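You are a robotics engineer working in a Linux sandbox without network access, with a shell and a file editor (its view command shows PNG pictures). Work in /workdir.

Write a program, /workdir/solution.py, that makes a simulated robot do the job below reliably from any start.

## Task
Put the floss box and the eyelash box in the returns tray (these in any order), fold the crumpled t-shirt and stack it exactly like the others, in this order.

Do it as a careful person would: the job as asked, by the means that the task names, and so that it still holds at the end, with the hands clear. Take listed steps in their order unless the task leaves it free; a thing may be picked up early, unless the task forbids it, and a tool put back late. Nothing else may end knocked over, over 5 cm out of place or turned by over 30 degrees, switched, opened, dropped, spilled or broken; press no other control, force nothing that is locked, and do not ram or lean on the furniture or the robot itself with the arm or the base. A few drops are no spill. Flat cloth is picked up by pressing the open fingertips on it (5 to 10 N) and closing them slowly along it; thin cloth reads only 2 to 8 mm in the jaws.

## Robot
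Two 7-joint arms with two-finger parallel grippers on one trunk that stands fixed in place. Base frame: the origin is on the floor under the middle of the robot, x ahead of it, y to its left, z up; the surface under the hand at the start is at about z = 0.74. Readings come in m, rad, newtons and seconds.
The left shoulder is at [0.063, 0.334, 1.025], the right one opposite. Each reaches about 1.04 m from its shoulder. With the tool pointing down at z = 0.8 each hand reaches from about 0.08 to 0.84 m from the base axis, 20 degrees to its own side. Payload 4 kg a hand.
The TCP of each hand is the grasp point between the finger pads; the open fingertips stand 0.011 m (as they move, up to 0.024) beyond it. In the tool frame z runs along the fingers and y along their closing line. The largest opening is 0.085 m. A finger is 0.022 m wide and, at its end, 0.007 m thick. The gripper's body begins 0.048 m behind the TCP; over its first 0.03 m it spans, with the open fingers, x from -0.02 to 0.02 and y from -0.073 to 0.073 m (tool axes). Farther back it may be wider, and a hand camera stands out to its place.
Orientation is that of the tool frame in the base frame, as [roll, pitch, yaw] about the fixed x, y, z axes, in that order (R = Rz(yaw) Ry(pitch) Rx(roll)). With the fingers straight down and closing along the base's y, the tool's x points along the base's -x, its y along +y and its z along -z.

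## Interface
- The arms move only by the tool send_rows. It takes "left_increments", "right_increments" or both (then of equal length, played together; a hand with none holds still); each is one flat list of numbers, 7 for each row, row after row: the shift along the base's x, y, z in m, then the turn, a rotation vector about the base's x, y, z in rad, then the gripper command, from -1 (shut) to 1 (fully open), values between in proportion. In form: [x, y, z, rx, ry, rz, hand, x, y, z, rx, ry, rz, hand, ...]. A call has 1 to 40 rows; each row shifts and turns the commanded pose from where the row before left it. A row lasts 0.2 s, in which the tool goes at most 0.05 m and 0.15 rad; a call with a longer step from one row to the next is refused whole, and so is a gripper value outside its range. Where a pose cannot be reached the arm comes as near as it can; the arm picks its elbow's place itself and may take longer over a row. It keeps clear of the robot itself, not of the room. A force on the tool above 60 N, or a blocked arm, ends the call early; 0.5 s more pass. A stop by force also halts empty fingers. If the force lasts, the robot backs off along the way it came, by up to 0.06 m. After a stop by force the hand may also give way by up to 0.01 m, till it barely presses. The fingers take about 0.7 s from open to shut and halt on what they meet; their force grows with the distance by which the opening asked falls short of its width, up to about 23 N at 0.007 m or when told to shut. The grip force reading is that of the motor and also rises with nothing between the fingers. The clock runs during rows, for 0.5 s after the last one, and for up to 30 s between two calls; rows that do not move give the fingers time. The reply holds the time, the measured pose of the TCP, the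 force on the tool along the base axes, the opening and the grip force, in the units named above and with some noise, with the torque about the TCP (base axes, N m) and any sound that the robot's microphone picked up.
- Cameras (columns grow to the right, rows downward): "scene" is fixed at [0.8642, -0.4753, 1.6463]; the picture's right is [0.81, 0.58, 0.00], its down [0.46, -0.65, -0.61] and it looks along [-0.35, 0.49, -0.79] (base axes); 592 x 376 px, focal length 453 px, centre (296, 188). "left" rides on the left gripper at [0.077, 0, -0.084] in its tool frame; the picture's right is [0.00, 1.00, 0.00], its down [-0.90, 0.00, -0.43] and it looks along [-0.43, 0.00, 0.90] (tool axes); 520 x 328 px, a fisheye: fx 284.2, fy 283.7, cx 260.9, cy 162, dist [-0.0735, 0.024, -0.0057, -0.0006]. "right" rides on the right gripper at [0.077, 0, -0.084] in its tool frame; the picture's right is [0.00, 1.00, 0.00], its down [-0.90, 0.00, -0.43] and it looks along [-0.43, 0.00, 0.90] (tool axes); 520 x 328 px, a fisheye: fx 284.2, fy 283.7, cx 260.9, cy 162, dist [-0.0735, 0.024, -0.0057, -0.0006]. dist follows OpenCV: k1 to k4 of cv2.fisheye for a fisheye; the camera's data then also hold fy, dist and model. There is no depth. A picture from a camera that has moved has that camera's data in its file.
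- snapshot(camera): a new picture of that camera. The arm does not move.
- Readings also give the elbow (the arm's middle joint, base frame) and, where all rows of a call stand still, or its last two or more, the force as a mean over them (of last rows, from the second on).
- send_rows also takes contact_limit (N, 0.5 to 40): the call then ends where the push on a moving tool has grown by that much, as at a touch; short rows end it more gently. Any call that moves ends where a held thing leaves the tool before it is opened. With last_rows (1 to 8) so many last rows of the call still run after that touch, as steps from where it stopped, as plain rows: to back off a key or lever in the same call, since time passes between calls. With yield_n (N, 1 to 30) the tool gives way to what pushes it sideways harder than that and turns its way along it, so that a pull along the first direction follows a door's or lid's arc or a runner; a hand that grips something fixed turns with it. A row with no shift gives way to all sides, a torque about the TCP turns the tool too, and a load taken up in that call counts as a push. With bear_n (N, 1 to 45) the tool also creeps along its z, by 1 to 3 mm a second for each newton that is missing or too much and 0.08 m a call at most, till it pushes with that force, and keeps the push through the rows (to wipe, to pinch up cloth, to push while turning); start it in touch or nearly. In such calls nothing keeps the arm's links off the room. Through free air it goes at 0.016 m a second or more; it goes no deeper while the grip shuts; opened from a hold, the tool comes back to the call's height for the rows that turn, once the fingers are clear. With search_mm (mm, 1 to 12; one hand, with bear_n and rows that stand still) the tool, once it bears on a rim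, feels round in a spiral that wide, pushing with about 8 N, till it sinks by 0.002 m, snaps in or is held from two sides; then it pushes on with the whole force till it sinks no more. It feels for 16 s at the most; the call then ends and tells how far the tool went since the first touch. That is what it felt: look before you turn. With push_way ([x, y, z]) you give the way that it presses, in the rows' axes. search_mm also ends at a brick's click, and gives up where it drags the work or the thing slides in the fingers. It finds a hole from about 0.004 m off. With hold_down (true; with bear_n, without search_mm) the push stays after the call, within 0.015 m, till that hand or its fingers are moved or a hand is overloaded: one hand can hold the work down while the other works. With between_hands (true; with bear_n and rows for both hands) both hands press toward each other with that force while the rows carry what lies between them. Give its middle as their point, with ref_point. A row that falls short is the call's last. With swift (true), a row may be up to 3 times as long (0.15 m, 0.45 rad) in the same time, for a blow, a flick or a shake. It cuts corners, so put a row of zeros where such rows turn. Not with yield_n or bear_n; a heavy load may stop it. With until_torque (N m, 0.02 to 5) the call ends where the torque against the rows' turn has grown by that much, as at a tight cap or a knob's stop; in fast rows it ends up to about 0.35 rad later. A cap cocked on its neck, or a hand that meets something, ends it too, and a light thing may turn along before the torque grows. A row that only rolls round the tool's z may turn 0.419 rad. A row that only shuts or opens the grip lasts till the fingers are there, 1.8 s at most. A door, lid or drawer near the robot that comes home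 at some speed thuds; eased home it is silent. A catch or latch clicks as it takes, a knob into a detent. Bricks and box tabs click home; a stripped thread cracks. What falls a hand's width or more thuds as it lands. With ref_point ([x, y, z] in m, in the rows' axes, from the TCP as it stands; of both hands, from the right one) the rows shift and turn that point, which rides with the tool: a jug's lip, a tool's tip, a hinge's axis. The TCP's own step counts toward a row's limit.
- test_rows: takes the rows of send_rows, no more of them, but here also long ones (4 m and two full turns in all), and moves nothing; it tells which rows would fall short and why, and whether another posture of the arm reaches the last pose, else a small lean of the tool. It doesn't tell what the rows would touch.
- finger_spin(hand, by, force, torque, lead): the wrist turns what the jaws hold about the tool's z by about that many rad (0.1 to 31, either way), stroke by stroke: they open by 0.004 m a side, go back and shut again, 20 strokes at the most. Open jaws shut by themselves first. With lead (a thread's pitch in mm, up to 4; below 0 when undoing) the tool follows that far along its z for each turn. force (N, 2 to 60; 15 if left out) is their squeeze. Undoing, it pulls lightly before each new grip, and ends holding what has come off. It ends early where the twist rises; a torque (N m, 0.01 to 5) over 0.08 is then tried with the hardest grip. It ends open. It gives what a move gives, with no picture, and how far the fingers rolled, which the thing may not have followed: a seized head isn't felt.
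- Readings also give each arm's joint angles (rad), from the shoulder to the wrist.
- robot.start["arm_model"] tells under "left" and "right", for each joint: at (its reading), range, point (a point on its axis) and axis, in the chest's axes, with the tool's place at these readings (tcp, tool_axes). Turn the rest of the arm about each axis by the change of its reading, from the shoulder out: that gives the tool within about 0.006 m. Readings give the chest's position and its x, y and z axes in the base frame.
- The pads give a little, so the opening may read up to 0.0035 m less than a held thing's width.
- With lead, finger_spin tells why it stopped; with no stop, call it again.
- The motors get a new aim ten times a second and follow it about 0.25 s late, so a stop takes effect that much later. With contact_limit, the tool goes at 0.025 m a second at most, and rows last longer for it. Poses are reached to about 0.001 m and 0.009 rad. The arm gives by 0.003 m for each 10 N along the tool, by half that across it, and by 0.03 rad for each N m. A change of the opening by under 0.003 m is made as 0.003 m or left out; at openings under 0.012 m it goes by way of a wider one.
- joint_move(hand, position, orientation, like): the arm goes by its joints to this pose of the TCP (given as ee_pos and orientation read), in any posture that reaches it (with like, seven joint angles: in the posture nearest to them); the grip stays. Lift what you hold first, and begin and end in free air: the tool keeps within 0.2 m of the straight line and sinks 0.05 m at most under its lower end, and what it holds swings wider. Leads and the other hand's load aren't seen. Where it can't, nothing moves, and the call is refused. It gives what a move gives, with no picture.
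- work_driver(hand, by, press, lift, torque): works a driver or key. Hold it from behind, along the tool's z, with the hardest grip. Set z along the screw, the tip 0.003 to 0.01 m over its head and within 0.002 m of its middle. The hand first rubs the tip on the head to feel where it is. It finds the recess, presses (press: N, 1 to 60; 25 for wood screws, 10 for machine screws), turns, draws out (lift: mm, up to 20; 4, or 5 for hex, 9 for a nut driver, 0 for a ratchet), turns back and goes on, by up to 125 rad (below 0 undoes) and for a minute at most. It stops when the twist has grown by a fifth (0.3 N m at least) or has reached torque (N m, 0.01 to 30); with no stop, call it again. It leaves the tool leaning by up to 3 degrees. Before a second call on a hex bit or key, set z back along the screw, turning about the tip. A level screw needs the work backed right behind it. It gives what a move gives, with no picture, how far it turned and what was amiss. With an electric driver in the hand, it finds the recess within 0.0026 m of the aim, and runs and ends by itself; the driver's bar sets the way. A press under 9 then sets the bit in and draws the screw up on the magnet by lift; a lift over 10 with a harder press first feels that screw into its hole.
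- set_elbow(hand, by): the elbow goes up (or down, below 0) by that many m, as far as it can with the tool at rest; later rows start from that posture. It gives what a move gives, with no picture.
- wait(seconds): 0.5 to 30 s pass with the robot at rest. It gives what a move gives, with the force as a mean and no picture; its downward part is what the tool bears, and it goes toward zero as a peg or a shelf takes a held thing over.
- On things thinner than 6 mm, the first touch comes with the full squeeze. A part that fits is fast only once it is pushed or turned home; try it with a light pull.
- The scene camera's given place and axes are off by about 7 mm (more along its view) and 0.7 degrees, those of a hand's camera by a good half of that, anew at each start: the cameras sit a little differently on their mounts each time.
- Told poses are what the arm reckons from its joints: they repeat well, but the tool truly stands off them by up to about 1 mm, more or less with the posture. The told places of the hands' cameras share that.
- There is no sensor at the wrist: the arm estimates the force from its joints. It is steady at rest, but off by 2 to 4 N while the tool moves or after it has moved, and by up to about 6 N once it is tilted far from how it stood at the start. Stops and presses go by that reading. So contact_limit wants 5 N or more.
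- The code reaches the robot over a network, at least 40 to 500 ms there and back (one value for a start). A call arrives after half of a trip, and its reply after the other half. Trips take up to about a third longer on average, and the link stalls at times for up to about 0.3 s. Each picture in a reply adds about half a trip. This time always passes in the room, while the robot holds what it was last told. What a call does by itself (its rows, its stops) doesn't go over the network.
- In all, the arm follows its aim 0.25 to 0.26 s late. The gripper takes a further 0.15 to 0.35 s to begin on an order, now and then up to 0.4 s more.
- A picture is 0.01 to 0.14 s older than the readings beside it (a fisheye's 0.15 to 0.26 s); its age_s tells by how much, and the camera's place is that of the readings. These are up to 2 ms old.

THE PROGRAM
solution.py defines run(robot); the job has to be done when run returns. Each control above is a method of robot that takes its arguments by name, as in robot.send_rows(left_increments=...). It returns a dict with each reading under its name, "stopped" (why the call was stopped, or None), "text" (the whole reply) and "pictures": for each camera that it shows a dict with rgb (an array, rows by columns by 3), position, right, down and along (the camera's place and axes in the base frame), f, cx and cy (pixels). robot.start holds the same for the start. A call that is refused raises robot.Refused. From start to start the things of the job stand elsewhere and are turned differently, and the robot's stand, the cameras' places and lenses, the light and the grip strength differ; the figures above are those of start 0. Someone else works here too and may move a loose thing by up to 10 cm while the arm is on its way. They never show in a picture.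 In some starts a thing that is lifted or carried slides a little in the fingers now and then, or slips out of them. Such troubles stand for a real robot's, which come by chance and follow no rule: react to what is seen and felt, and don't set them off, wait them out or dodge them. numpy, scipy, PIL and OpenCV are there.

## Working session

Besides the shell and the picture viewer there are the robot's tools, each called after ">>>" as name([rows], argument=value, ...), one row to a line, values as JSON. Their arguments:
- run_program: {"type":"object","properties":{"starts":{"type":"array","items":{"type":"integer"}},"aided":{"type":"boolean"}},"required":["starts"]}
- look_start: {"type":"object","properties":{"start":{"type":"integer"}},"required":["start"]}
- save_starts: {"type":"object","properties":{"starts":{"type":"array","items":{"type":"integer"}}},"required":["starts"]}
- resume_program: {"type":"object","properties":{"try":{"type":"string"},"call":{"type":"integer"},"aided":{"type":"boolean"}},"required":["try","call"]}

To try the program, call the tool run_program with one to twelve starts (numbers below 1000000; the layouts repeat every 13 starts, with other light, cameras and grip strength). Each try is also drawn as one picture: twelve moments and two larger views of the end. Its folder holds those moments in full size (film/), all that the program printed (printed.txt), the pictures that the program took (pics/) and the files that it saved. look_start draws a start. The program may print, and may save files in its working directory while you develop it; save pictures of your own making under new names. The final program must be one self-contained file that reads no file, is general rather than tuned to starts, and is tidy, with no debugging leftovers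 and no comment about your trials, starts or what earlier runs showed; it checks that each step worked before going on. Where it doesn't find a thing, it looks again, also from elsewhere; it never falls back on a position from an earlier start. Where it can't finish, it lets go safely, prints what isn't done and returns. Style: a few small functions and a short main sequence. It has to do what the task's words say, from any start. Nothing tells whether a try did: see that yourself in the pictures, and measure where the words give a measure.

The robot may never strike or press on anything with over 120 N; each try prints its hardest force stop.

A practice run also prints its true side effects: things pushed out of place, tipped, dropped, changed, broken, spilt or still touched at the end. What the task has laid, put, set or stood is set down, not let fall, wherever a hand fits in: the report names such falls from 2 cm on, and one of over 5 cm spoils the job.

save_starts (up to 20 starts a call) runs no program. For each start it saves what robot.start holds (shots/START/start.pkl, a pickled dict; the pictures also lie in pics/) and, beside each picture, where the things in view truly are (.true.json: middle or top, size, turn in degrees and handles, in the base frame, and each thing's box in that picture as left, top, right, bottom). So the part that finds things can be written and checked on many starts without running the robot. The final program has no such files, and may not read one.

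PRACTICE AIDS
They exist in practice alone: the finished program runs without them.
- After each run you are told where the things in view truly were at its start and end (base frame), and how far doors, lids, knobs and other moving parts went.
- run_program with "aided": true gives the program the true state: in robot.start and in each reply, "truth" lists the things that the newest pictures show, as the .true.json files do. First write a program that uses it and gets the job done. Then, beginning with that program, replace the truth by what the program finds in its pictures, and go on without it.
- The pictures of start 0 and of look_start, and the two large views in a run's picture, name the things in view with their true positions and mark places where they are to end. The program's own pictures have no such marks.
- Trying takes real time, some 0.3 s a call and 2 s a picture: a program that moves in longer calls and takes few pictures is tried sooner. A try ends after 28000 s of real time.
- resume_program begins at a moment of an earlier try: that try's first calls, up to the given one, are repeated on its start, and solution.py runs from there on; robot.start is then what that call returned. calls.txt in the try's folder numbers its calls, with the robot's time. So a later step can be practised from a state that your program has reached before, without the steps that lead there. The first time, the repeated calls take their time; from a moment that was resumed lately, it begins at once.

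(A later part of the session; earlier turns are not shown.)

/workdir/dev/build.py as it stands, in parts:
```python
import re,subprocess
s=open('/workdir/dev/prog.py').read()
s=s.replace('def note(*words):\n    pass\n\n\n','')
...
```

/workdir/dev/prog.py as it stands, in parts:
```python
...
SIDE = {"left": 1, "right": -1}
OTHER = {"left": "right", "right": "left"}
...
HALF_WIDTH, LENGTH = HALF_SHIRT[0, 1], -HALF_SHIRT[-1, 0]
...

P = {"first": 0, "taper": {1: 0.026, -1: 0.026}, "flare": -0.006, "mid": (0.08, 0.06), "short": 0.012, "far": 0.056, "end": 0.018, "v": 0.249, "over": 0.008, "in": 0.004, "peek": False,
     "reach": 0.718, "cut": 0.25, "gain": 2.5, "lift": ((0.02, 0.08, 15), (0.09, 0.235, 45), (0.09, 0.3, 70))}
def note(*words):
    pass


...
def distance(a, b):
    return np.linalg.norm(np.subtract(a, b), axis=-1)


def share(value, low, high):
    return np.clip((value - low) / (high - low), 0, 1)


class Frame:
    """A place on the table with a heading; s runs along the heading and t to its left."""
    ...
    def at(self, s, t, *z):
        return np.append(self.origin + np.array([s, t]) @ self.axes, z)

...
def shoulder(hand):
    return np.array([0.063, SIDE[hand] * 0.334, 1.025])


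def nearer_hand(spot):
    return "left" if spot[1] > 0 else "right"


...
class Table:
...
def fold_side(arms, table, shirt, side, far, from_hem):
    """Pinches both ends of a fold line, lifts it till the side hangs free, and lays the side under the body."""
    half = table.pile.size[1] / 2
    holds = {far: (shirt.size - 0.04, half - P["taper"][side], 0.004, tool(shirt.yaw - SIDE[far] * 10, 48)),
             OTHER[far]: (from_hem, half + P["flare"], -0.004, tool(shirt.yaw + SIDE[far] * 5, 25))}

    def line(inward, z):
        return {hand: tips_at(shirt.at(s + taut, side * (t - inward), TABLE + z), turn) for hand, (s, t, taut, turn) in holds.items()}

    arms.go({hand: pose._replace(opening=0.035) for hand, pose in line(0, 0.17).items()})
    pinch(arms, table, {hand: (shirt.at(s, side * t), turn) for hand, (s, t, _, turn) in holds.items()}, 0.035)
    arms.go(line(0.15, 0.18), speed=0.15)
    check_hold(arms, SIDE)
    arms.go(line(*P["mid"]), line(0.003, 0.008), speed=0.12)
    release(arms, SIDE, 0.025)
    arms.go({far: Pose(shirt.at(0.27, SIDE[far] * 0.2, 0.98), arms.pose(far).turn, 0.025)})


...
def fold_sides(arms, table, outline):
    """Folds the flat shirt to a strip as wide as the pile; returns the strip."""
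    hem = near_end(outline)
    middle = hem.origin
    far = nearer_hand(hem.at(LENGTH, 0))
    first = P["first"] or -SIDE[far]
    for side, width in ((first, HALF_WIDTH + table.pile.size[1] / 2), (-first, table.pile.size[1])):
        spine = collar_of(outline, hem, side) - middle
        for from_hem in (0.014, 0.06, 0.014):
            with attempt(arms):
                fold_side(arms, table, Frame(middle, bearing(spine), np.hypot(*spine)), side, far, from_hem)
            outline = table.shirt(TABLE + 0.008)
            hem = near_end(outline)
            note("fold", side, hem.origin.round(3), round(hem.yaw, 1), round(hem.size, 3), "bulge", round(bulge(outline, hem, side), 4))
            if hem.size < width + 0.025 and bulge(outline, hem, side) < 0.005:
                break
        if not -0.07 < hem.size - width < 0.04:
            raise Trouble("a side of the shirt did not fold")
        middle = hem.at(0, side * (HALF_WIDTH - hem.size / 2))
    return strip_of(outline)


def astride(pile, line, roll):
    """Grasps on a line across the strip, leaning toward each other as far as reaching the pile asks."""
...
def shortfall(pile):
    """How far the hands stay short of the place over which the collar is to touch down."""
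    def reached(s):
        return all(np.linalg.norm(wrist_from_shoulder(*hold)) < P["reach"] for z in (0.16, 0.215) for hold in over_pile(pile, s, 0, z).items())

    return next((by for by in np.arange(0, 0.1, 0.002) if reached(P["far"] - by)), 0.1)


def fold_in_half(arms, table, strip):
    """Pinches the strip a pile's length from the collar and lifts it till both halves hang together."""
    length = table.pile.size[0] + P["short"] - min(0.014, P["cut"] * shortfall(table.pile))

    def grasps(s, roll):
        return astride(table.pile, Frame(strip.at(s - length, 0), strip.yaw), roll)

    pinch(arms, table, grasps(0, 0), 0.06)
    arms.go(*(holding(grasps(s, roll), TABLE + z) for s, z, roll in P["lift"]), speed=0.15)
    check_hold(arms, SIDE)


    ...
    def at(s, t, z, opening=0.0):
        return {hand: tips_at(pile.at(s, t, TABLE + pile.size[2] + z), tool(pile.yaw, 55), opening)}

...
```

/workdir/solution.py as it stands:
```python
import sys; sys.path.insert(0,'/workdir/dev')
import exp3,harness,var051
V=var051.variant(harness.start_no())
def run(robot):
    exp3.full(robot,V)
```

```bash
cd /workdir; python3 - <<'E'
s=open('dev/prog.py').read()
s=s.replace('P = {"first": 0, "taper": {1: 0.026, -1: 0.026},','P = {"skew": 4,')
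s=s.replace('half - P["taper"][side], 0.004','half - 0.026, 0.004')
s=s.replace('''    first = P["first"] or -SIDE[far]
    for side, width in ((first, HALF_WIDTH + table.pile.size[1] / 2), (-first, table.pile.size[1])):''','''    for side, width in ((SIDE["right"], HALF_WIDTH + table.pile.size[1] / 2), (SIDE["left"], table.pile.size[1])):''')
s=s.replace('''    length = table.pile.size[0] + P["short"] - min(0.014, P["cut"] * shortfall(table.pile))

    def grasps(s, roll):
        return astride(table.pile, Frame(strip.at(s - length, 0), strip.yaw), roll)
''','''    pile, near = table.pile, nearer_hand(table.pile.origin)
    length = pile.size[0] + P["short"] - min(0.014, P["cut"] * shortfall(pile))
    skew = SIDE[near] * P["skew"] * share(distance(pile.origin, shoulder(OTHER[near])[:2]), 1.02, 1.05)
    note("skew", skew)

    def grasps(s, roll):
        return astride(pile, Frame(strip.at(s - length, 0), strip.yaw + skew), roll)
''')
open('dev/prog.py','w').write(s)
E
cat > dev/var052.py <<'E'
def variant(k):
    return dict(peek=False,tag='K4',skew=4) if k<780 else dict(peek=False,tag='K8',skew=8)
E
sed -i 's/var051/var052/g' solution.py
python3 dev/mock.py 034_start9 2>&1 | tail -5; grep -E 'skew|Traceback' tmp/log.txt; python3 -c "print([(k,k%13) for k in [745,758,771,751,764,777,784,797,810,790,803,816]])"
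```

```text
[0 0s] P {'skew': 4, 'flare': -0.006, 'mid': (0.08, 0.06), 'short': 0.012, 'far': 0.056, 'end': 0.018, 'v': 0.249, 'over': 0.008, 'in': 0.004, 'peek': False, 'reach': 0.718, 'cut': 0.25, 'gain': 2.5, 'lift': ((0.02, 0.08, 15), (0.09, 0.235, 45), (0.09, 0.3, 70))}
[82 0s] skew -0.0
[(745, 4), (758, 4), (771, 4), (751, 10), (764, 10), (777, 10), (784, 4), (797, 4), (810, 4), (790, 10), (803, 10), (816, 10)]
```

>>> run_program(starts=[745,758,771,751,764,777,784,797,810,790,803,816], aided=true)

```text
start 745: the program ran to its end; ended at 316 s after 186 calls; force stops 0; side effects: none; picture: runs/052_start745/film.png
truly, at the start (base frame, m): floss box middle [0.588, 0.247, 0.752], turned -18.0 degrees; returns top [0.753, 0.304, 0.744], turned -64.0 degrees; eyelash box middle [0.616, -0.31, 0.75], turned 159.0 degrees; pink t-shirt middle [0.743, 0.032, 0.752], its own corners (two of the hem, then the upper outer ends) [[0.894, 0.083, 0.762], [0.69, 0.04, 0.771], [0.666, -0.2, 0.741], [0.63, 0.129, 0.753]], the middle of its top edge [0.797, 0.017, 0.742], 42% lying open; returns tray middle [0.753, 0.304, 0.76], turned -64.0 degrees
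truly, at the end (base frame, m): floss box middle [0.787, 0.324, 0.756], turned 116.0 degrees; returns top [0.753, 0.304, 0.744], turned -64.0 degrees; eyelash box middle [0.717, 0.288, 0.754], turned -154.0 degrees; pink t-shirt middle [0.836, -0.405, 0.816], its own corners (two of the hem, then the upper outer ends) [[0.901, -0.339, 0.804], [0.924, -0.438, 0.807], [0.89, -0.407, 0.83], [0.866, -0.391, 0.818]], the middle of its top edge [0.933, -0.367, 0.804], 28% lying open; folded pink t-shirt middle [0.847, -0.4, 0.792], turned -77.0 degrees; folded pink t-shirt middle [0.845, -0.396, 0.771], turned -76.0 degrees; folded pink t-shirt middle [0.853, -0.399, 0.75], turned -79.0 degrees; returns tray middle [0.753, 0.304, 0.76], turned -64.0 degrees
Trying again: the eyelash box is not in the fingers
Trying again: the fingers did not get round the eyelash box

start 758: the program ran to its end; ended at 283 s after 145 calls; force stops 0; side effects: none; picture: runs/052_start758/film.png
truly, at the start (base frame, m): floss box middle [0.588, 0.247, 0.752], turned -18.0 degrees; returns top [0.753, 0.304, 0.744], turned -64.0 degrees; eyelash box middle [0.616, -0.31, 0.75], turned 159.0 degrees; pink t-shirt middle [0.743, 0.032, 0.752], its own corners (two of the hem, then the upper outer ends) [[0.894, 0.083, 0.762], [0.69, 0.04, 0.771], [0.666, -0.2, 0.741], [0.63, 0.129, 0.753]], the middle of its top edge [0.797, 0.017, 0.742], 42% lying open; returns tray middle [0.753, 0.304, 0.76], turned -64.0 degrees
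truly, at the end (base frame, m): floss box middle [0.787, 0.32, 0.756], turned 116.0 degrees; returns top [0.753, 0.304, 0.744], turned -64.0 degrees; eyelash box middle [0.717, 0.287, 0.754], turned -154.0 degrees; pink t-shirt middle [0.839, -0.412, 0.817], its own corners (two of the hem, then the upper outer ends) [[0.918, -0.33, 0.81], [0.921, -0.445, 0.807], [0.897, -0.423, 0.826], [0.873, -0.408, 0.807]], the middle of its top edge [0.943, -0.378, 0.804], 27% lying open; folded pink t-shirt middle [0.856, -0.404, 0.792], turned -79.0 degrees; folded pink t-shirt middle [0.856, -0.399, 0.771], turned -78.0 degrees; folded pink t-shirt middle [0.864, -0.403, 0.75], turned -81.0 degrees; returns tray middle [0.753, 0.304, 0.76], turned -64.0 degrees

start 771: the program ran to its end; ended at 306 s after 164 calls; force stops 0; side effects: none; picture: runs/052_start771/film.png
truly, at the start (base frame, m): floss box middle [0.588, 0.247, 0.752], turned -18.0 degrees; returns top [0.753, 0.304, 0.744], turned -64.0 degrees; eyelash box middle [0.616, -0.31, 0.75], turned 159.0 degrees; pink t-shirt middle [0.743, 0.032, 0.752], its own corners (two of the hem, then the upper outer ends) [[0.894, 0.083, 0.762], [0.69, 0.04, 0.771], [0.666, -0.2, 0.741], [0.63, 0.129, 0.753]], the middle of its top edge [0.797, 0.017, 0.742], 42% lying open; returns tray middle [0.753, 0.304, 0.76], turned -64.0 degrees
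truly, at the end (base frame, m): floss box middle [0.79, 0.326, 0.756], turned 117.0 degrees; returns top [0.753, 0.304, 0.744], turned -64.0 degrees; eyelash box middle [0.721, 0.291, 0.754], turned -152.0 degrees; pink t-shirt middle [0.838, -0.414, 0.817], its own corners (two of the hem, then the upper outer ends) [[0.905, -0.351, 0.808], [0.91, -0.408, 0.812], [0.874, -0.446, 0.821], [0.886, -0.415, 0.813]], the middle of its top edge [0.944, -0.377, 0.804], 26% lying open; folded pink t-shirt middle [0.856, -0.404, 0.792], turned -79.0 degrees; folded pink t-shirt middle [0.856, -0.399, 0.771], turned -78.0 degrees; folded pink t-shirt middle [0.864, -0.403, 0.75], turned -81.0 degrees; returns tray middle [0.753, 0.304, 0.76], turned -64.0 degrees

start 751: the program ran to its end; ended at 323 s after 156 calls; force stops 0; side effects: none; picture: runs/052_start751/film.png
truly, at the start (base frame, m): floss box middle [0.578, 0.235, 0.752], turned -15.0 degrees; returns top [0.739, 0.258, 0.744], turned -108.0 degrees; eyelash box middle [0.573, -0.362, 0.75], turned 164.0 degrees; pink t-shirt middle [0.743, -0.013, 0.752], its own corners (two of the hem, then the upper outer ends) [[0.876, 0.074, 0.763], [0.69, -0.019, 0.771], [0.726, -0.257, 0.741], [0.61, 0.053, 0.753]], the middle of its top edge [0.799, -0.015, 0.742], 42% lying open; returns tray middle [0.739, 0.258, 0.76], turned -108.0 degrees; folded pink t-shirt middle [0.76, -0.456, 0.792], turned -85.0 degrees; folded pink t-shirt middle [0.761, -0.452, 0.771], turned -84.0 degrees
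truly, at the end (base frame, m): floss box middle [0.779, 0.246, 0.756], turned 72.0 degrees; returns top [0.739, 0.258, 0.744], turned -108.0 degrees; eyelash box middle [0.702, 0.272, 0.754], turned -18.0 degrees; pink t-shirt middle [0.747, -0.459, 0.819], its own corners (two of the hem, then the upper outer ends) [[0.797, -0.383, 0.808], [0.821, -0.498, 0.807], [0.816, -0.455, 0.822], [0.809, -0.457, 0.833]], the middle of its top edge [0.85, -0.446, 0.804], 30% lying open; folded pink t-shirt middle [0.761, -0.456, 0.792], turned -85.0 degrees; folded pink t-shirt middle [0.761, -0.452, 0.771], turned -84.0 degrees; folded pink t-shirt middle [0.768, -0.459, 0.75], turned -87.0 degrees
Not done: t-shirt folded and stacked (a hand did not reach its place)

start 764: the program ran to its end; ended at 279 s after 142 calls; force stops 0; side effects: none; picture: runs/052_start764/film.png
truly, at the start (base frame, m): floss box middle [0.578, 0.235, 0.752], turned -15.0 degrees; returns top [0.739, 0.258, 0.744], turned -108.0 degrees; eyelash box middle [0.573, -0.362, 0.75], turned 164.0 degrees; pink t-shirt middle [0.743, -0.013, 0.752], its own corners (two of the hem, then the upper outer ends) [[0.876, 0.074, 0.763], [0.69, -0.019, 0.771], [0.726, -0.257, 0.741], [0.61, 0.053, 0.753]], the middle of its top edge [0.799, -0.015, 0.742], 42% lying open; folded pink t-shirt middle [0.76, -0.456, 0.792], turned -85.0 degrees; returns tray middle [0.739, 0.258, 0.76], turned -108.0 degrees; folded pink t-shirt middle [0.761, -0.452, 0.771], turned -84.0 degrees; folded pink t-shirt middle [0.768, -0.459, 0.75], turned -87.0 degrees
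truly, at the end (base frame, m): floss box middle [0.782, 0.249, 0.756], turned 72.0 degrees; returns top [0.739, 0.258, 0.744], turned -108.0 degrees; eyelash box middle [0.705, 0.275, 0.754], turned -18.0 degrees; pink t-shirt middle [0.749, -0.459, 0.817], its own corners (two of the hem, then the upper outer ends) [[0.819, -0.427, 0.804], [0.823, -0.473, 0.805], [0.788, -0.483, 0.823], [0.785, -0.47, 0.825]], the middle of its top edge [0.856, -0.438, 0.804], 25% lying open; folded pink t-shirt middle [0.761, -0.456, 0.792], turned -85.0 degrees; folded pink t-shirt middle [0.761, -0.452, 0.771], turned -84.0 degrees; folded pink t-shirt middle [0.768, -0.459, 0.75], turned -87.0 degrees; returns tray middle [0.739, 0.258, 0.76], turned -108.0 degrees

start 777: the program ran to its end; ended at 270 s after 146 calls; force stops 0; side effects: none; picture: runs/052_start777/film.png
truly, at the start (base frame, m): floss box middle [0.578, 0.235, 0.752], turned -15.0 degrees; returns top [0.739, 0.258, 0.744], turned -108.0 degrees; eyelash box middle [0.573, -0.362, 0.75], turned 164.0 degrees; pink t-shirt middle [0.743, -0.013, 0.752], its own corners (two of the hem, then the upper outer ends) [[0.876, 0.074, 0.763], [0.69, -0.019, 0.771], [0.726, -0.257, 0.741], [0.61, 0.053, 0.753]], the middle of its top edge [0.799, -0.015, 0.742], 42% lying open; returns tray middle [0.739, 0.258, 0.76], turned -108.0 degrees
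truly, at the end (base frame, m): floss box middle [0.777, 0.245, 0.756], turned 72.0 degrees; returns top [0.739, 0.258, 0.744], turned -108.0 degrees; eyelash box middle [0.7, 0.271, 0.754], turned -18.0 degrees; pink t-shirt middle [0.753, -0.456, 0.817], its own corners (two of the hem, then the upper outer ends) [[0.819, -0.403, 0.805], [0.822, -0.487, 0.805], [0.816, -0.454, 0.816], [0.795, -0.459, 0.825]], the middle of its top edge [0.854, -0.426, 0.804], 28% lying open; folded pink t-shirt middle [0.761, -0.456, 0.792], turned -85.0 degrees; folded pink t-shirt middle [0.761, -0.452, 0.771], turned -84.0 degrees; folded pink t-shirt middle [0.768, -0.459, 0.75], turned -87.0 degrees; returns tray middle [0.739, 0.258, 0.76], turned -108.0 degrees

start 784: the program ran to its end; ended at 312 s after 151 calls; force stops 0; side effects: none; picture: runs/052_start784/film.png
truly, at the start (base frame, m): floss box middle [0.588, 0.247, 0.752], turned -18.0 degrees; returns top [0.753, 0.304, 0.744], turned -64.0 degrees; eyelash box middle [0.616, -0.31, 0.75], turned 159.0 degrees; pink t-shirt middle [0.743, 0.032, 0.752], its own corners (two of the hem, then the upper outer ends) [[0.894, 0.083, 0.762], [0.69, 0.04, 0.771], [0.666, -0.2, 0.741], [0.63, 0.129, 0.753]], the middle of its top edge [0.797, 0.017, 0.742], 42% lying open; returns tray middle [0.753, 0.304, 0.76], turned -64.0 degrees
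truly, at the end (base frame, m): floss box middle [0.789, 0.321, 0.756], turned 116.0 degrees; returns top [0.753, 0.304, 0.744], turned -64.0 degrees; eyelash box middle [0.717, 0.285, 0.754], turned -154.0 degrees; pink t-shirt middle [0.84, -0.407, 0.817], its own corners (two of the hem, then the upper outer ends) [[0.915, -0.34, 0.805], [0.908, -0.423, 0.805], [0.904, -0.444, 0.832], [0.889, -0.433, 0.825]], the middle of its top edge [0.941, -0.352, 0.806], 28% lying open; folded pink t-shirt middle [0.856, -0.404, 0.792], turned -79.0 degrees; folded pink t-shirt middle [0.856, -0.399, 0.771], turned -78.0 degrees; folded pink t-shirt middle [0.864, -0.403, 0.75], turned -81.0 degrees; returns tray middle [0.753, 0.304, 0.76], turned -64.0 degrees

start 797: the program ran to its end; ended at 381 s after 184 calls; force stops 0; side effects: none; picture: runs/052_start797/film.png
truly, at the start (base frame, m): floss box middle [0.588, 0.247, 0.752], turned -18.0 degrees; returns top [0.753, 0.304, 0.744], turned -64.0 degrees; eyelash box middle [0.616, -0.31, 0.75], turned 159.0 degrees; pink t-shirt middle [0.743, 0.032, 0.752], its own corners (two of the hem, then the upper outer ends) [[0.894, 0.083, 0.762], [0.69, 0.04, 0.771], [0.666, -0.2, 0.741], [0.63, 0.129, 0.753]], the middle of its top edge [0.797, 0.017, 0.742], 42% lying open; returns tray middle [0.753, 0.304, 0.76], turned -64.0 degrees
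truly, at the end (base frame, m): floss box middle [0.788, 0.324, 0.756], turned 116.0 degrees; returns top [0.753, 0.304, 0.744], turned -64.0 degrees; eyelash box middle [0.715, 0.286, 0.754], turned -154.0 degrees; pink t-shirt middle [0.84, -0.412, 0.816], its own corners (two of the hem, then the upper outer ends) [[0.922, -0.366, 0.805], [0.923, -0.429, 0.804], [0.883, -0.376, 0.818], [0.896, -0.418, 0.819]], the middle of its top edge [0.942, -0.37, 0.804], 28% lying open; folded pink t-shirt middle [0.856, -0.404, 0.792], turned -79.0 degrees; folded pink t-shirt middle [0.856, -0.399, 0.771], turned -78.0 degrees; folded pink t-shirt middle [0.864, -0.403, 0.75], turned -81.0 degrees; returns tray middle [0.753, 0.304, 0.76], turned -64.0 degrees
Trying again: a move was stopped: stopped in row 1 (right hand): the held thing left the tool; the commanded pose is now the measured one

start 810: the program ran to its end; ended at 285 s after 142 calls; force stops 0; side effects: none; picture: runs/052_start810/film.png
truly, at the start (base frame, m): floss box middle [0.588, 0.247, 0.752], turned -18.0 degrees; returns top [0.753, 0.304, 0.744], turned -64.0 degrees; eyelash box middle [0.616, -0.31, 0.75], turned 159.0 degrees; pink t-shirt middle [0.743, 0.032, 0.752], its own corners (two of the hem, then the upper outer ends) [[0.894, 0.083, 0.762], [0.69, 0.04, 0.771], [0.666, -0.2, 0.741], [0.63, 0.129, 0.753]], the middle of its top edge [0.797, 0.017, 0.742], 42% lying open; returns tray middle [0.753, 0.304, 0.76], turned -64.0 degrees
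truly, at the end (base frame, m): floss box middle [0.788, 0.326, 0.756], turned 116.0 degrees; returns top [0.753, 0.304, 0.744], turned -64.0 degrees; eyelash box middle [0.715, 0.288, 0.754], turned -154.0 degrees; pink t-shirt middle [0.833, -0.418, 0.819], its own corners (two of the hem, then the upper outer ends) [[0.886, -0.416, 0.804], [0.9, -0.433, 0.804], [0.891, -0.412, 0.81], [0.88, -0.405, 0.812]], the middle of its top edge [0.944, -0.371, 0.804], 28% lying open; folded pink t-shirt middle [0.856, -0.404, 0.792], turned -79.0 degrees; folded pink t-shirt middle [0.857, -0.399, 0.771], turned -78.0 degrees; folded pink t-shirt middle [0.864, -0.403, 0.75], turned -81.0 degrees; returns tray middle [0.753, 0.304, 0.76], turned -64.0 degrees

start 790: the program ran to its end; ended at 259 s after 144 calls; force stops 0; side effects: none; picture: runs/052_start790/film.png
truly, at the start (base frame, m): floss box middle [0.578, 0.235, 0.752], turned -15.0 degrees; returns top [0.739, 0.258, 0.744], turned -108.0 degrees; eyelash box middle [0.573, -0.362, 0.75], turned 164.0 degrees; pink t-shirt middle [0.743, -0.013, 0.752], its own corners (two of the hem, then the upper outer ends) [[0.876, 0.074, 0.763], [0.69, -0.019, 0.771], [0.726, -0.257, 0.741], [0.61, 0.053, 0.753]], the middle of its top edge [0.799, -0.015, 0.742], 42% lying open; returns tray middle [0.739, 0.258, 0.76], turned -108.0 degrees; folded pink t-shirt middle [0.76, -0.456, 0.792], turned -85.0 degrees; folded pink t-shirt middle [0.761, -0.452, 0.771], turned -84.0 degrees
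truly, at the end (base frame, m): floss box middle [0.776, 0.245, 0.756], turned 72.0 degrees; returns top [0.739, 0.258, 0.744], turned -108.0 degrees; eyelash box middle [0.7, 0.271, 0.754], turned -18.0 degrees; pink t-shirt middle [0.748, -0.458, 0.817], its own corners (two of the hem, then the upper outer ends) [[0.822, -0.418, 0.813], [0.824, -0.486, 0.81], [0.798, -0.457, 0.829], [0.782, -0.473, 0.825]], the middle of its top edge [0.858, -0.435, 0.804], 27% lying open; folded pink t-shirt middle [0.761, -0.456, 0.792], turned -85.0 degrees; folded pink t-shirt middle [0.761, -0.452, 0.771], turned -84.0 degrees; folded pink t-shirt middle [0.768, -0.459, 0.75], turned -87.0 degrees; returns tray middle [0.739, 0.258, 0.76], turned -108.0 degrees

start 803: the program ran to its end; ended at 345 s after 182 calls; force stops 0; side effects: none; picture: runs/052_start803/film.png
truly, at the start (base frame, m): floss box middle [0.578, 0.235, 0.752], turned -15.0 degrees; returns top [0.739, 0.258, 0.744], turned -108.0 degrees; eyelash box middle [0.573, -0.362, 0.75], turned 164.0 degrees; pink t-shirt middle [0.743, -0.013, 0.752], its own corners (two of the hem, then the upper outer ends) [[0.876, 0.074, 0.763], [0.69, -0.019, 0.771], [0.726, -0.257, 0.741], [0.61, 0.053, 0.753]], the middle of its top edge [0.799, -0.015, 0.742], 42% lying open; returns tray middle [0.739, 0.258, 0.76], turned -108.0 degrees
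truly, at the end (base frame, m): floss box middle [0.78, 0.248, 0.756], turned 72.0 degrees; returns top [0.74, 0.258, 0.744], turned -108.0 degrees; eyelash box middle [0.704, 0.273, 0.754], turned -17.0 degrees; pink t-shirt middle [0.756, -0.458, 0.816], its own corners (two of the hem, then the upper outer ends) [[0.821, -0.419, 0.804], [0.827, -0.486, 0.812], [0.835, -0.422, 0.806], [0.82, -0.496, 0.823]], the middle of its top edge [0.85, -0.419, 0.804], 28% lying open; folded pink t-shirt middle [0.761, -0.456, 0.792], turned -85.0 degrees; folded pink t-shirt middle [0.761, -0.452, 0.771], turned -84.0 degrees; folded pink t-shirt middle [0.768, -0.459, 0.75], turned -87.0 degrees; returns tray middle [0.74, 0.258, 0.76], turned -108.0 degrees

start 816: the program ran to its end; ended at 292 s after 175 calls; force stops 0; side effects: none; picture: runs/052_start816/film.png
truly, at the start (base frame, m): floss box middle [0.578, 0.235, 0.752], turned -15.0 degrees; returns top [0.739, 0.258, 0.744], turned -108.0 degrees; eyelash box middle [0.573, -0.362, 0.75], turned 164.0 degrees; pink t-shirt middle [0.743, -0.013, 0.752], its own corners (two of the hem, then the upper outer ends) [[0.876, 0.074, 0.763], [0.69, -0.019, 0.771], [0.726, -0.257, 0.741], [0.61, 0.053, 0.753]], the middle of its top edge [0.799, -0.015, 0.742], 42% lying open; returns tray middle [0.739, 0.258, 0.76], turned -108.0 degrees; folded pink t-shirt middle [0.76, -0.456, 0.792], turned -85.0 degrees
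truly, at the end (base frame, m): floss box middle [0.775, 0.247, 0.756], turned 72.0 degrees; returns top [0.739, 0.258, 0.744], turned -108.0 degrees; eyelash box middle [0.703, 0.272, 0.754], turned -18.0 degrees; pink t-shirt middle [0.752, -0.453, 0.816], its own corners (two of the hem, then the upper outer ends) [[0.824, -0.408, 0.804], [0.823, -0.493, 0.804], [0.813, -0.428, 0.823], [0.801, -0.485, 0.827]], the middle of its top edge [0.845, -0.416, 0.806], 27% lying open; folded pink t-shirt middle [0.761, -0.456, 0.792], turned -85.0 degrees; folded pink t-shirt middle [0.761, -0.452, 0.771], turned -84.0 degrees; folded pink t-shirt middle [0.768, -0.459, 0.75], turned -87.0 degrees; returns tray middle [0.739, 0.258, 0.76], turned -108.0 degrees
```

```bash
cd /workdir; python3 dev/tab.py 052; cp tmp/z.png tmp/z052.png; python3 dev/skew.py 052; sed -n '/\] strip/,$p' runs/052_start751/log.txt | cut -c1-420; echo; grep -E 'eyelash|box|off|!' runs/052_start745/log.txt | cut -c1-200 | head -30
```

```text
745 L4  K4 strip [179, 165, 151, 143] b[4, 2] t -101 99 W 200>193 s -118 109 neck 80 22>22 hem 55,54 60,-48 top 44>37
758 L4  K4 strip [170, 164, 152, 146] b[2, 2] t -100 110 W 210>199 s -119 101 neck 91 21>9 hem 68,73 56,-50 top 43>39
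771 L4  K4 strip [166, 164, 158, 156] b[6, 3, 2] t -97 108 W 205>195 s -116 107 neck 90 16>10 hem 58,50 51,-14 top 45>41
751 L10 K4 strip [189, 175, 161, 153] b[3, 2] t -99 114 W 213>213 s -121 106 neck 91 2>2 hem 43,69 57,-47 top 45>45
764 L10 K4 strip [152, 150, 138, 134] b[2, 2] t -90 89 W 179>180 s -112 111 neck 96 11>10 hem 61,20 58,-22 top 55>45
777 L10 K4 strip [162, 162, 152, 148] b[3, 2] t -96 105 W 201>197 s -115 109 neck 97 24>22 hem 62,48 58,-36 top 45>40
784 L4  K8 strip [168, 164, 150, 148] b[3, 2] t -91 103 W 194>189 s -119 109 neck 91 43>35 hem 72,61 43,-26 top 48>40
797 L4  K8 strip [166, 156, 150, 146] b[6, 6, 6, 4] t -104 105 W 209>204 s -118 103 neck 89 19>17 hem 66,25 59,-48 top 44>38
810 L4  K8 strip [155, 163, 166, 161] b[1, 3] t -96 110 W 206>205 s -127 102 neck 93 17>16 hem 26,-17 38,-35 top 62>52
790 L10 K8 strip [160, 149, 135, 129] b[4, 2] t -97 98 W 195>196 s -115 112 neck 97 13>12 hem 65,30 59,-36 top 46>39
803 L10 K8 strip [155, 155, 145, 145] b[5, 3, 17, 10, 6] t -94 103 W 197>198 s -117 105 neck 93 28>29 hem 63,32 61,-35 top 42>35
816 L10 K8 strip [174, 162, 140, 130] b[3, 2] t -105 103 W 208>197 s -114 110 neck 78 29>32 hem 67,38 59,-44 top 50>40
lean L k yaw | neck0 hem0 span0 | neck1 hem1 span1 | dV dshift
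 54 L10 751   0.9 |    5    3   86 |    2   11  116 |  -10    2
 54 L10 764  -1.4 |  -10   -4   34 |   11   -1   42 |   18   12
 54 L10 777  -2.5 |   14    8   33 |   24    6   84 |   12    4
 54 L10 790  -1.9 |   -3    2   36 |   13   -3   66 |   22    5
 54 L10 803  -3.5 |   15   13   20 |   28   -2   67 |   28   -1
 54 L10 816  -1.6 |    2    8   51 |   29   -3   82 |   38    8
 54 L4  745  -3.3 |    2    3   91 |   22    3  102 |   20   10
 54 L4  758  -2.9 |    7    1   53 |   21   12  123 |    4   12
 54 L4  771  -1.5 |    5    7   33 |   16   18   64 |   -0   11
 54 L4  784  -1.0 |   13   -7   61 |   43   18   87 |    6   28
 54 L4  797  -0.8 |   12   19   64 |   19  -12   73 |   38  -12
 54 L4  810  -5.9 |   19    2    1 |   17  -26   18 |   26  -15
10 6 [54. -2.  4.  5. 18.  1. 18.  5.] [ 9.  5. 10.  5. 15.  4.]
4 6 [54. -3. 10.  4. 23.  2. 15.  6.] [ 6.  8.  9. 16. 13. 15.]
[133 264s] strip [ 0.717 -0.091] 0.9 [0.443 0.193] [0.189 0.183 0.175 0.169 0.161 0.153] 0.86
[135 269s] ! send_rows stopped in row 1 (right hand): the force on the tool changed by as much as was asked; the commanded pose now lies on the row's line, as far along as the tool got ["stopped in row 1 (right hand): the force on the tool changed by as much as was asked; the commanded pose now lies on the row's line, as far along as the tool got"]
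[135 269s] felt True 0.7984 [-0.8, 0.8, 2.2]
[139 275s] retaken left [0.098, 0.001] ['left']
[139 275s] pile [ 0.758 -0.458] 7.1 [0.232 0.192] 0.7984 [0.103 0.112]
[139 275s] skew -4.0
[142 289s] ! send_rows None ['left_mean force: [2.12, -0.26, 7.25]', 'right_mean force: [-0.88, 0.35, 8.97]']
[142 289s] hold {'right': (0.0075, [-0.8, 0.4, 9.6], 19.1), 'left': (0.0075, [1.9, -0.4, 7.6], 10.7)}
[143 293s] hold {'left': (0.0064, [2.5, -0.8, -1.1], 9.1), 'right': (0.0068, [-0.9, 3.3, -1.4], 18.0)}
[145 302s] ! wait None ['left_mean force: [1.92, 0.29, -0.65]', 'right_mean force: [-1.55, 4.19, -1.74]']
[145 302s] hold {'left': (0.0064, [1.9, 0.3, -0.6], 9.3), 'right': (0.0068, [-1.6, 4.2, -1.9], 17.5)}
[145 302s] lay 0.054 0.005
[150 313s] result 0 [-0.121 -0.099] [0.106 0.114]
[150 313s] TRUE 0 [[-117, -83], [-113, 84], [68, 112], [102, -81]] neck [91, 2] own [[43, 69], [57, -47], [56, -4], [49, -5]] top 0.847
[150 313s] push 1 0.05
[151 316s] ! send_rows None ['right hand out of reach, approached as far as the arm can: row 8 (row 8: the arm would meet the other arm; short by 0.021 m and 0.035 rad)']
[151 316s] short {'right': (array([ 0.77 , -0.315,  0.829]), array([ 0.745, -0.366,  0.935]), [0.564, 0.93, 1.208, 1.824, 1.154, -0.951, -1.489])}
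[152 318s] ! send_rows None ['right hand out of reach, approached as far as the arm can: row 1 (row 1: the arm would meet the other arm; short by 0.04 m and 0.035 rad)']
[152 318s] short {'right': (array([ 0.77 , -0.315,  0.829]), array([ 0.745, -0.366,  0.935]), [0.562, 0.932, 1.206, 1.824, 1.154, -0.951, -1.487])}
[153 319s] ! send_rows None ['left_mean force: [2.21, -0.88, 0.03]', 'right_mean force: [-0.78, 0.95, 0.88]']
[154 320s] ! send_rows None ['left_mean force: [2.21, -0.91, 0.06]', 'right_mean force: [-0.82, 0.95, 0.89]']
[155 321s] ! send_rows None ['left_mean force: [2.22, -0.9, 0.06]', 'right_mean force: [-0.82, 0.95, 0.92]']
[156 322s] end real 1298 {'name': 'pink t-shirt', 'centre': [0.747, -0.459, 0.819], 'corners': [[0.818, -0.338, 0.8], [0.64, -0.382, 0.822], [0.651, -0.549, 0.823], [0.869, -0.528, 0.812]], 'top_z': 0.847, 'own_corners': [[0.797, -0.383, 0.808], [0.821, -0.498, 0.807], [0.816, -0.455, 0.822], [0.809, -0.457, 0.833]], 'lies_open': 0.3, 'neck': [0.85, -0.446, 0.804]}

[16 22s] fit floss box 0.62 [0.586 0.242] 74.0
[16 22s] fit eyelash box 0.66 [ 0.616 -0.312] 70.0
[24 35s] fit eyelash box 0.86 [ 0.618 -0.31 ] 69.0
[26 40s] fit eyelash box 0.89 [ 0.618 -0.31 ] 69.0
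[26 40s] off 0
[29 45s] ! send_rows None ['left_mean force: [1.83, 0.14, -0.27]', 'right_mean force: [-0.82, -0.84, 3.02]']
[29 45s] box 0.0469 0.1
[30 46s] ! send_rows None ['left_mean force: [2.2, -0.02, -0.51]', 'right_mean force: [-0.96, -0.72, 1.6]']
[31 47s] ! send_rows None ['left_mean force: [2.2, -0.02, -0.51]', 'right_mean force: [-0.97, -0.71, 1.59]']
[32 48s] ! send_rows None ['left_mean force: [2.2, -0.02, -0.49]', 'right_mean force: [-0.93, -0.78, 1.61]']
[37 55s] fit eyelash box 0.85 [ 0.702 -0.32 ] 71.0
[39 60s] fit eyelash box 0.88 [ 0.702 -0.32 ] 71.0
[39 60s] off 0.008
[41 64s] ! send_rows stopped in row 1 (right hand): the force on the tool changed by as much as was asked; the commanded pose now lies on the row's line, as far along as the tool got ["stopped in row 
[42 65s] ! send_rows None ['left_mean force: [0.5, 1.59, -1.34]', 'right_mean force: [-1.4, -1.82, 1.3]']
[43 66s] ! send_rows None ['left_mean force: [0.51, 1.59, -1.33]', 'right_mean force: [-1.39, -1.83, 1.15]']
[44 67s] ! send_rows None ['left_mean force: [0.5, 1.58, -1.33]', 'right_mean force: [-0.27, -1.73, -0.71]']
[49 74s] fit eyelash box 0.83 [ 0.702 -0.32 ] 70.0
[51 79s] fit eyelash box 0.88 [ 0.702 -0.32 ] 71.0
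[51 79s] off 0.008
[54 84s] ! send_rows None ['left_mean force: [0.98, 0.13, -1.65]', 'right_mean force: [1.61, -2.66, 7.81]']
[54 84s] box 0.0497 7.4
[55 87s] box 0.0497 7.5
[57 91s] ! send_rows None ['left_mean force: [0.43, -0.04, -1.43]', 'right_mean force: [0.16, -1.04, 0.73]']
[63 98s] fit eyelash box 0.8 [ 0.566 -0.19 ] -54.0
[65 102s] fit eyelash box 0.81 [ 0.566 -0.188] -55.0
[65 102s] off 0
[68 107s] ! send_rows None ['left_mean force: [1.38, 2.03, -1.25]', 'right_mean force: [-0.89, -1.71, 1.39]']
[68 107s] box 0.0497 6.5
[69 110s] box 0.0497 6.8
```

View /workdir/tmp/z052.png

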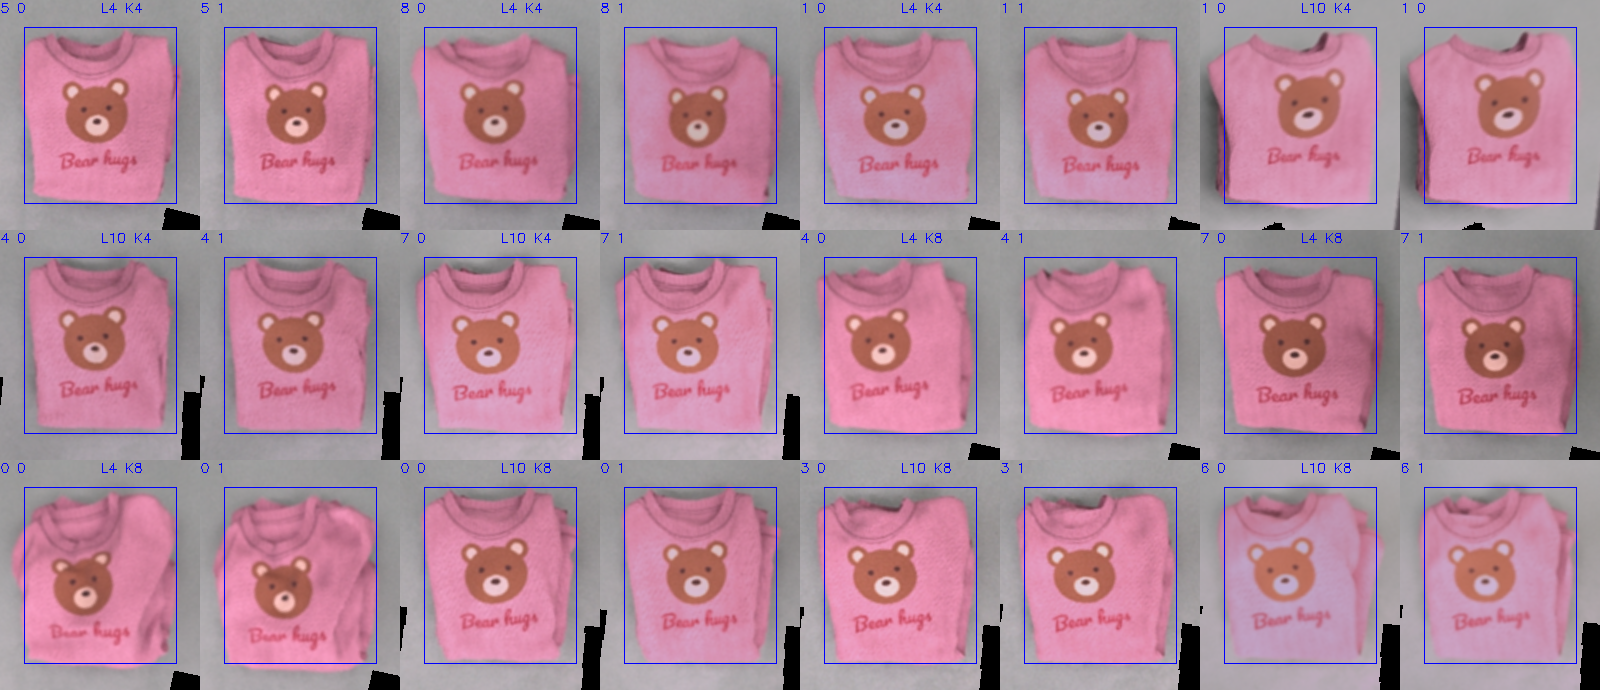

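```bash
cd /workdir; python3 - <<'E'
import cv2,glob,numpy as np,re
rows=[]
for k in (810,803,797,751):
    d=f'/workdir/runs/052_start{k}'
    F=sorted(glob.glob(d+'/top*.png'))[1:]
    R=[cv2.imread(f)[70:320,250:480] for f in F][:8]
    cv2.putText(R[0],str(k),(2,14),0,.5,(255,0,0),1)
    R+=[R[0]*0]*(8-len(R))
    rows.append(np.hstack(R))
cv2.imwrite('/workdir/tmp/z.png',np.vstack(rows))
E
grep -E '\] (hem|fold|hold|hang|missed)' runs/052_start810/log.txt | cut -c1-170
```

```text
[68 115s] hem [ 0.656 -0.036] 0.0 0.26 [[-0.032, 0.168], [-0.004, -0.16]] 0.288 0.059
[71 126s] hold {'left': (0.0044, [2.3, -0.2, 11.3], 6.0), 'right': (0.0039, [-2.3, 0.2, 12.4], 23.0)}
[73 132s] hang (0.17, 0.22) 0.22
[73 132s] hold {'left': (0.0048, [-0.4, -3.2, -0.5], 6.7), 'right': (0.0039, [-1.3, 3.1, -0.8], 23.3)}
[79 142s] hem [ 0.572 -0.008] -1.8 0.321 [[0.003, 0.16], [0.001, -0.156]] 0.317 0.1044
[82 152s] hold {'left': (0.0037, [1.1, -2.4, 7.1], 22.8), 'right': (0.0044, [0.6, 1.9, 4.4], 6.7)}
[84 157s] hang (0.14611388300841893, 0.14500000000000002) 0.14500000000000002
[84 157s] hold {'left': (0.0032, [1.9, 0.0, -0.6], 22.8), 'right': (0.0039, [1.0, 0.9, 0.6], 5.7)}
[90 166s] hem [ 0.496 -0.021] 0.0 0.314 [[-0.002, 0.153], [-0.004, -0.147]] 0.434 0.1373
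[94 179s] hold {'right': (0.0048, [0.5, -0.1, 4.2], 3.0), 'left': (0.0028, [1.4, 0.1, 6.9], 3.2)}
[95 182s] hold {'left': (0.0023, [1.7, -1.7, -0.8], 2.6), 'right': (0.0032, [1.0, -1.0, -0.1], 22.8)}
[102 193s] fold -1 [0.507 0.007] -2.4 0.22 bulge 0.0014
[106 206s] hold {'right': (0.0032, [1.0, 0.4, 2.2], 22.7), 'left': (0.0028, [2.8, 1.0, 7.2], 8.5)}
[107 208s] hold {'left': (0.0028, [0.9, 0.0, -0.2], 9.0), 'right': (0.0032, [0.7, -0.5, -0.5], 23.0)}
[114 219s] fold 1 [ 0.508 -0.023] -2.9 0.153 bulge 0.0029
[122 239s] hold {'right': (0.0097, [-2.9, -0.4, 11.9], 23.1), 'left': (0.0064, [2.7, 0.0, 9.6], 6.6)}
[123 244s] hold {'left': (0.0039, [1.6, 1.5, 0.5], 23.1), 'right': (0.008, [1.1, -0.7, -0.5], 18.7)}
[125 250s] hold {'left': (0.0039, [0.4, 1.2, 2.1], 23.1), 'right': (0.0076, [0.2, -1.8, 0.5], 17.6)}
```

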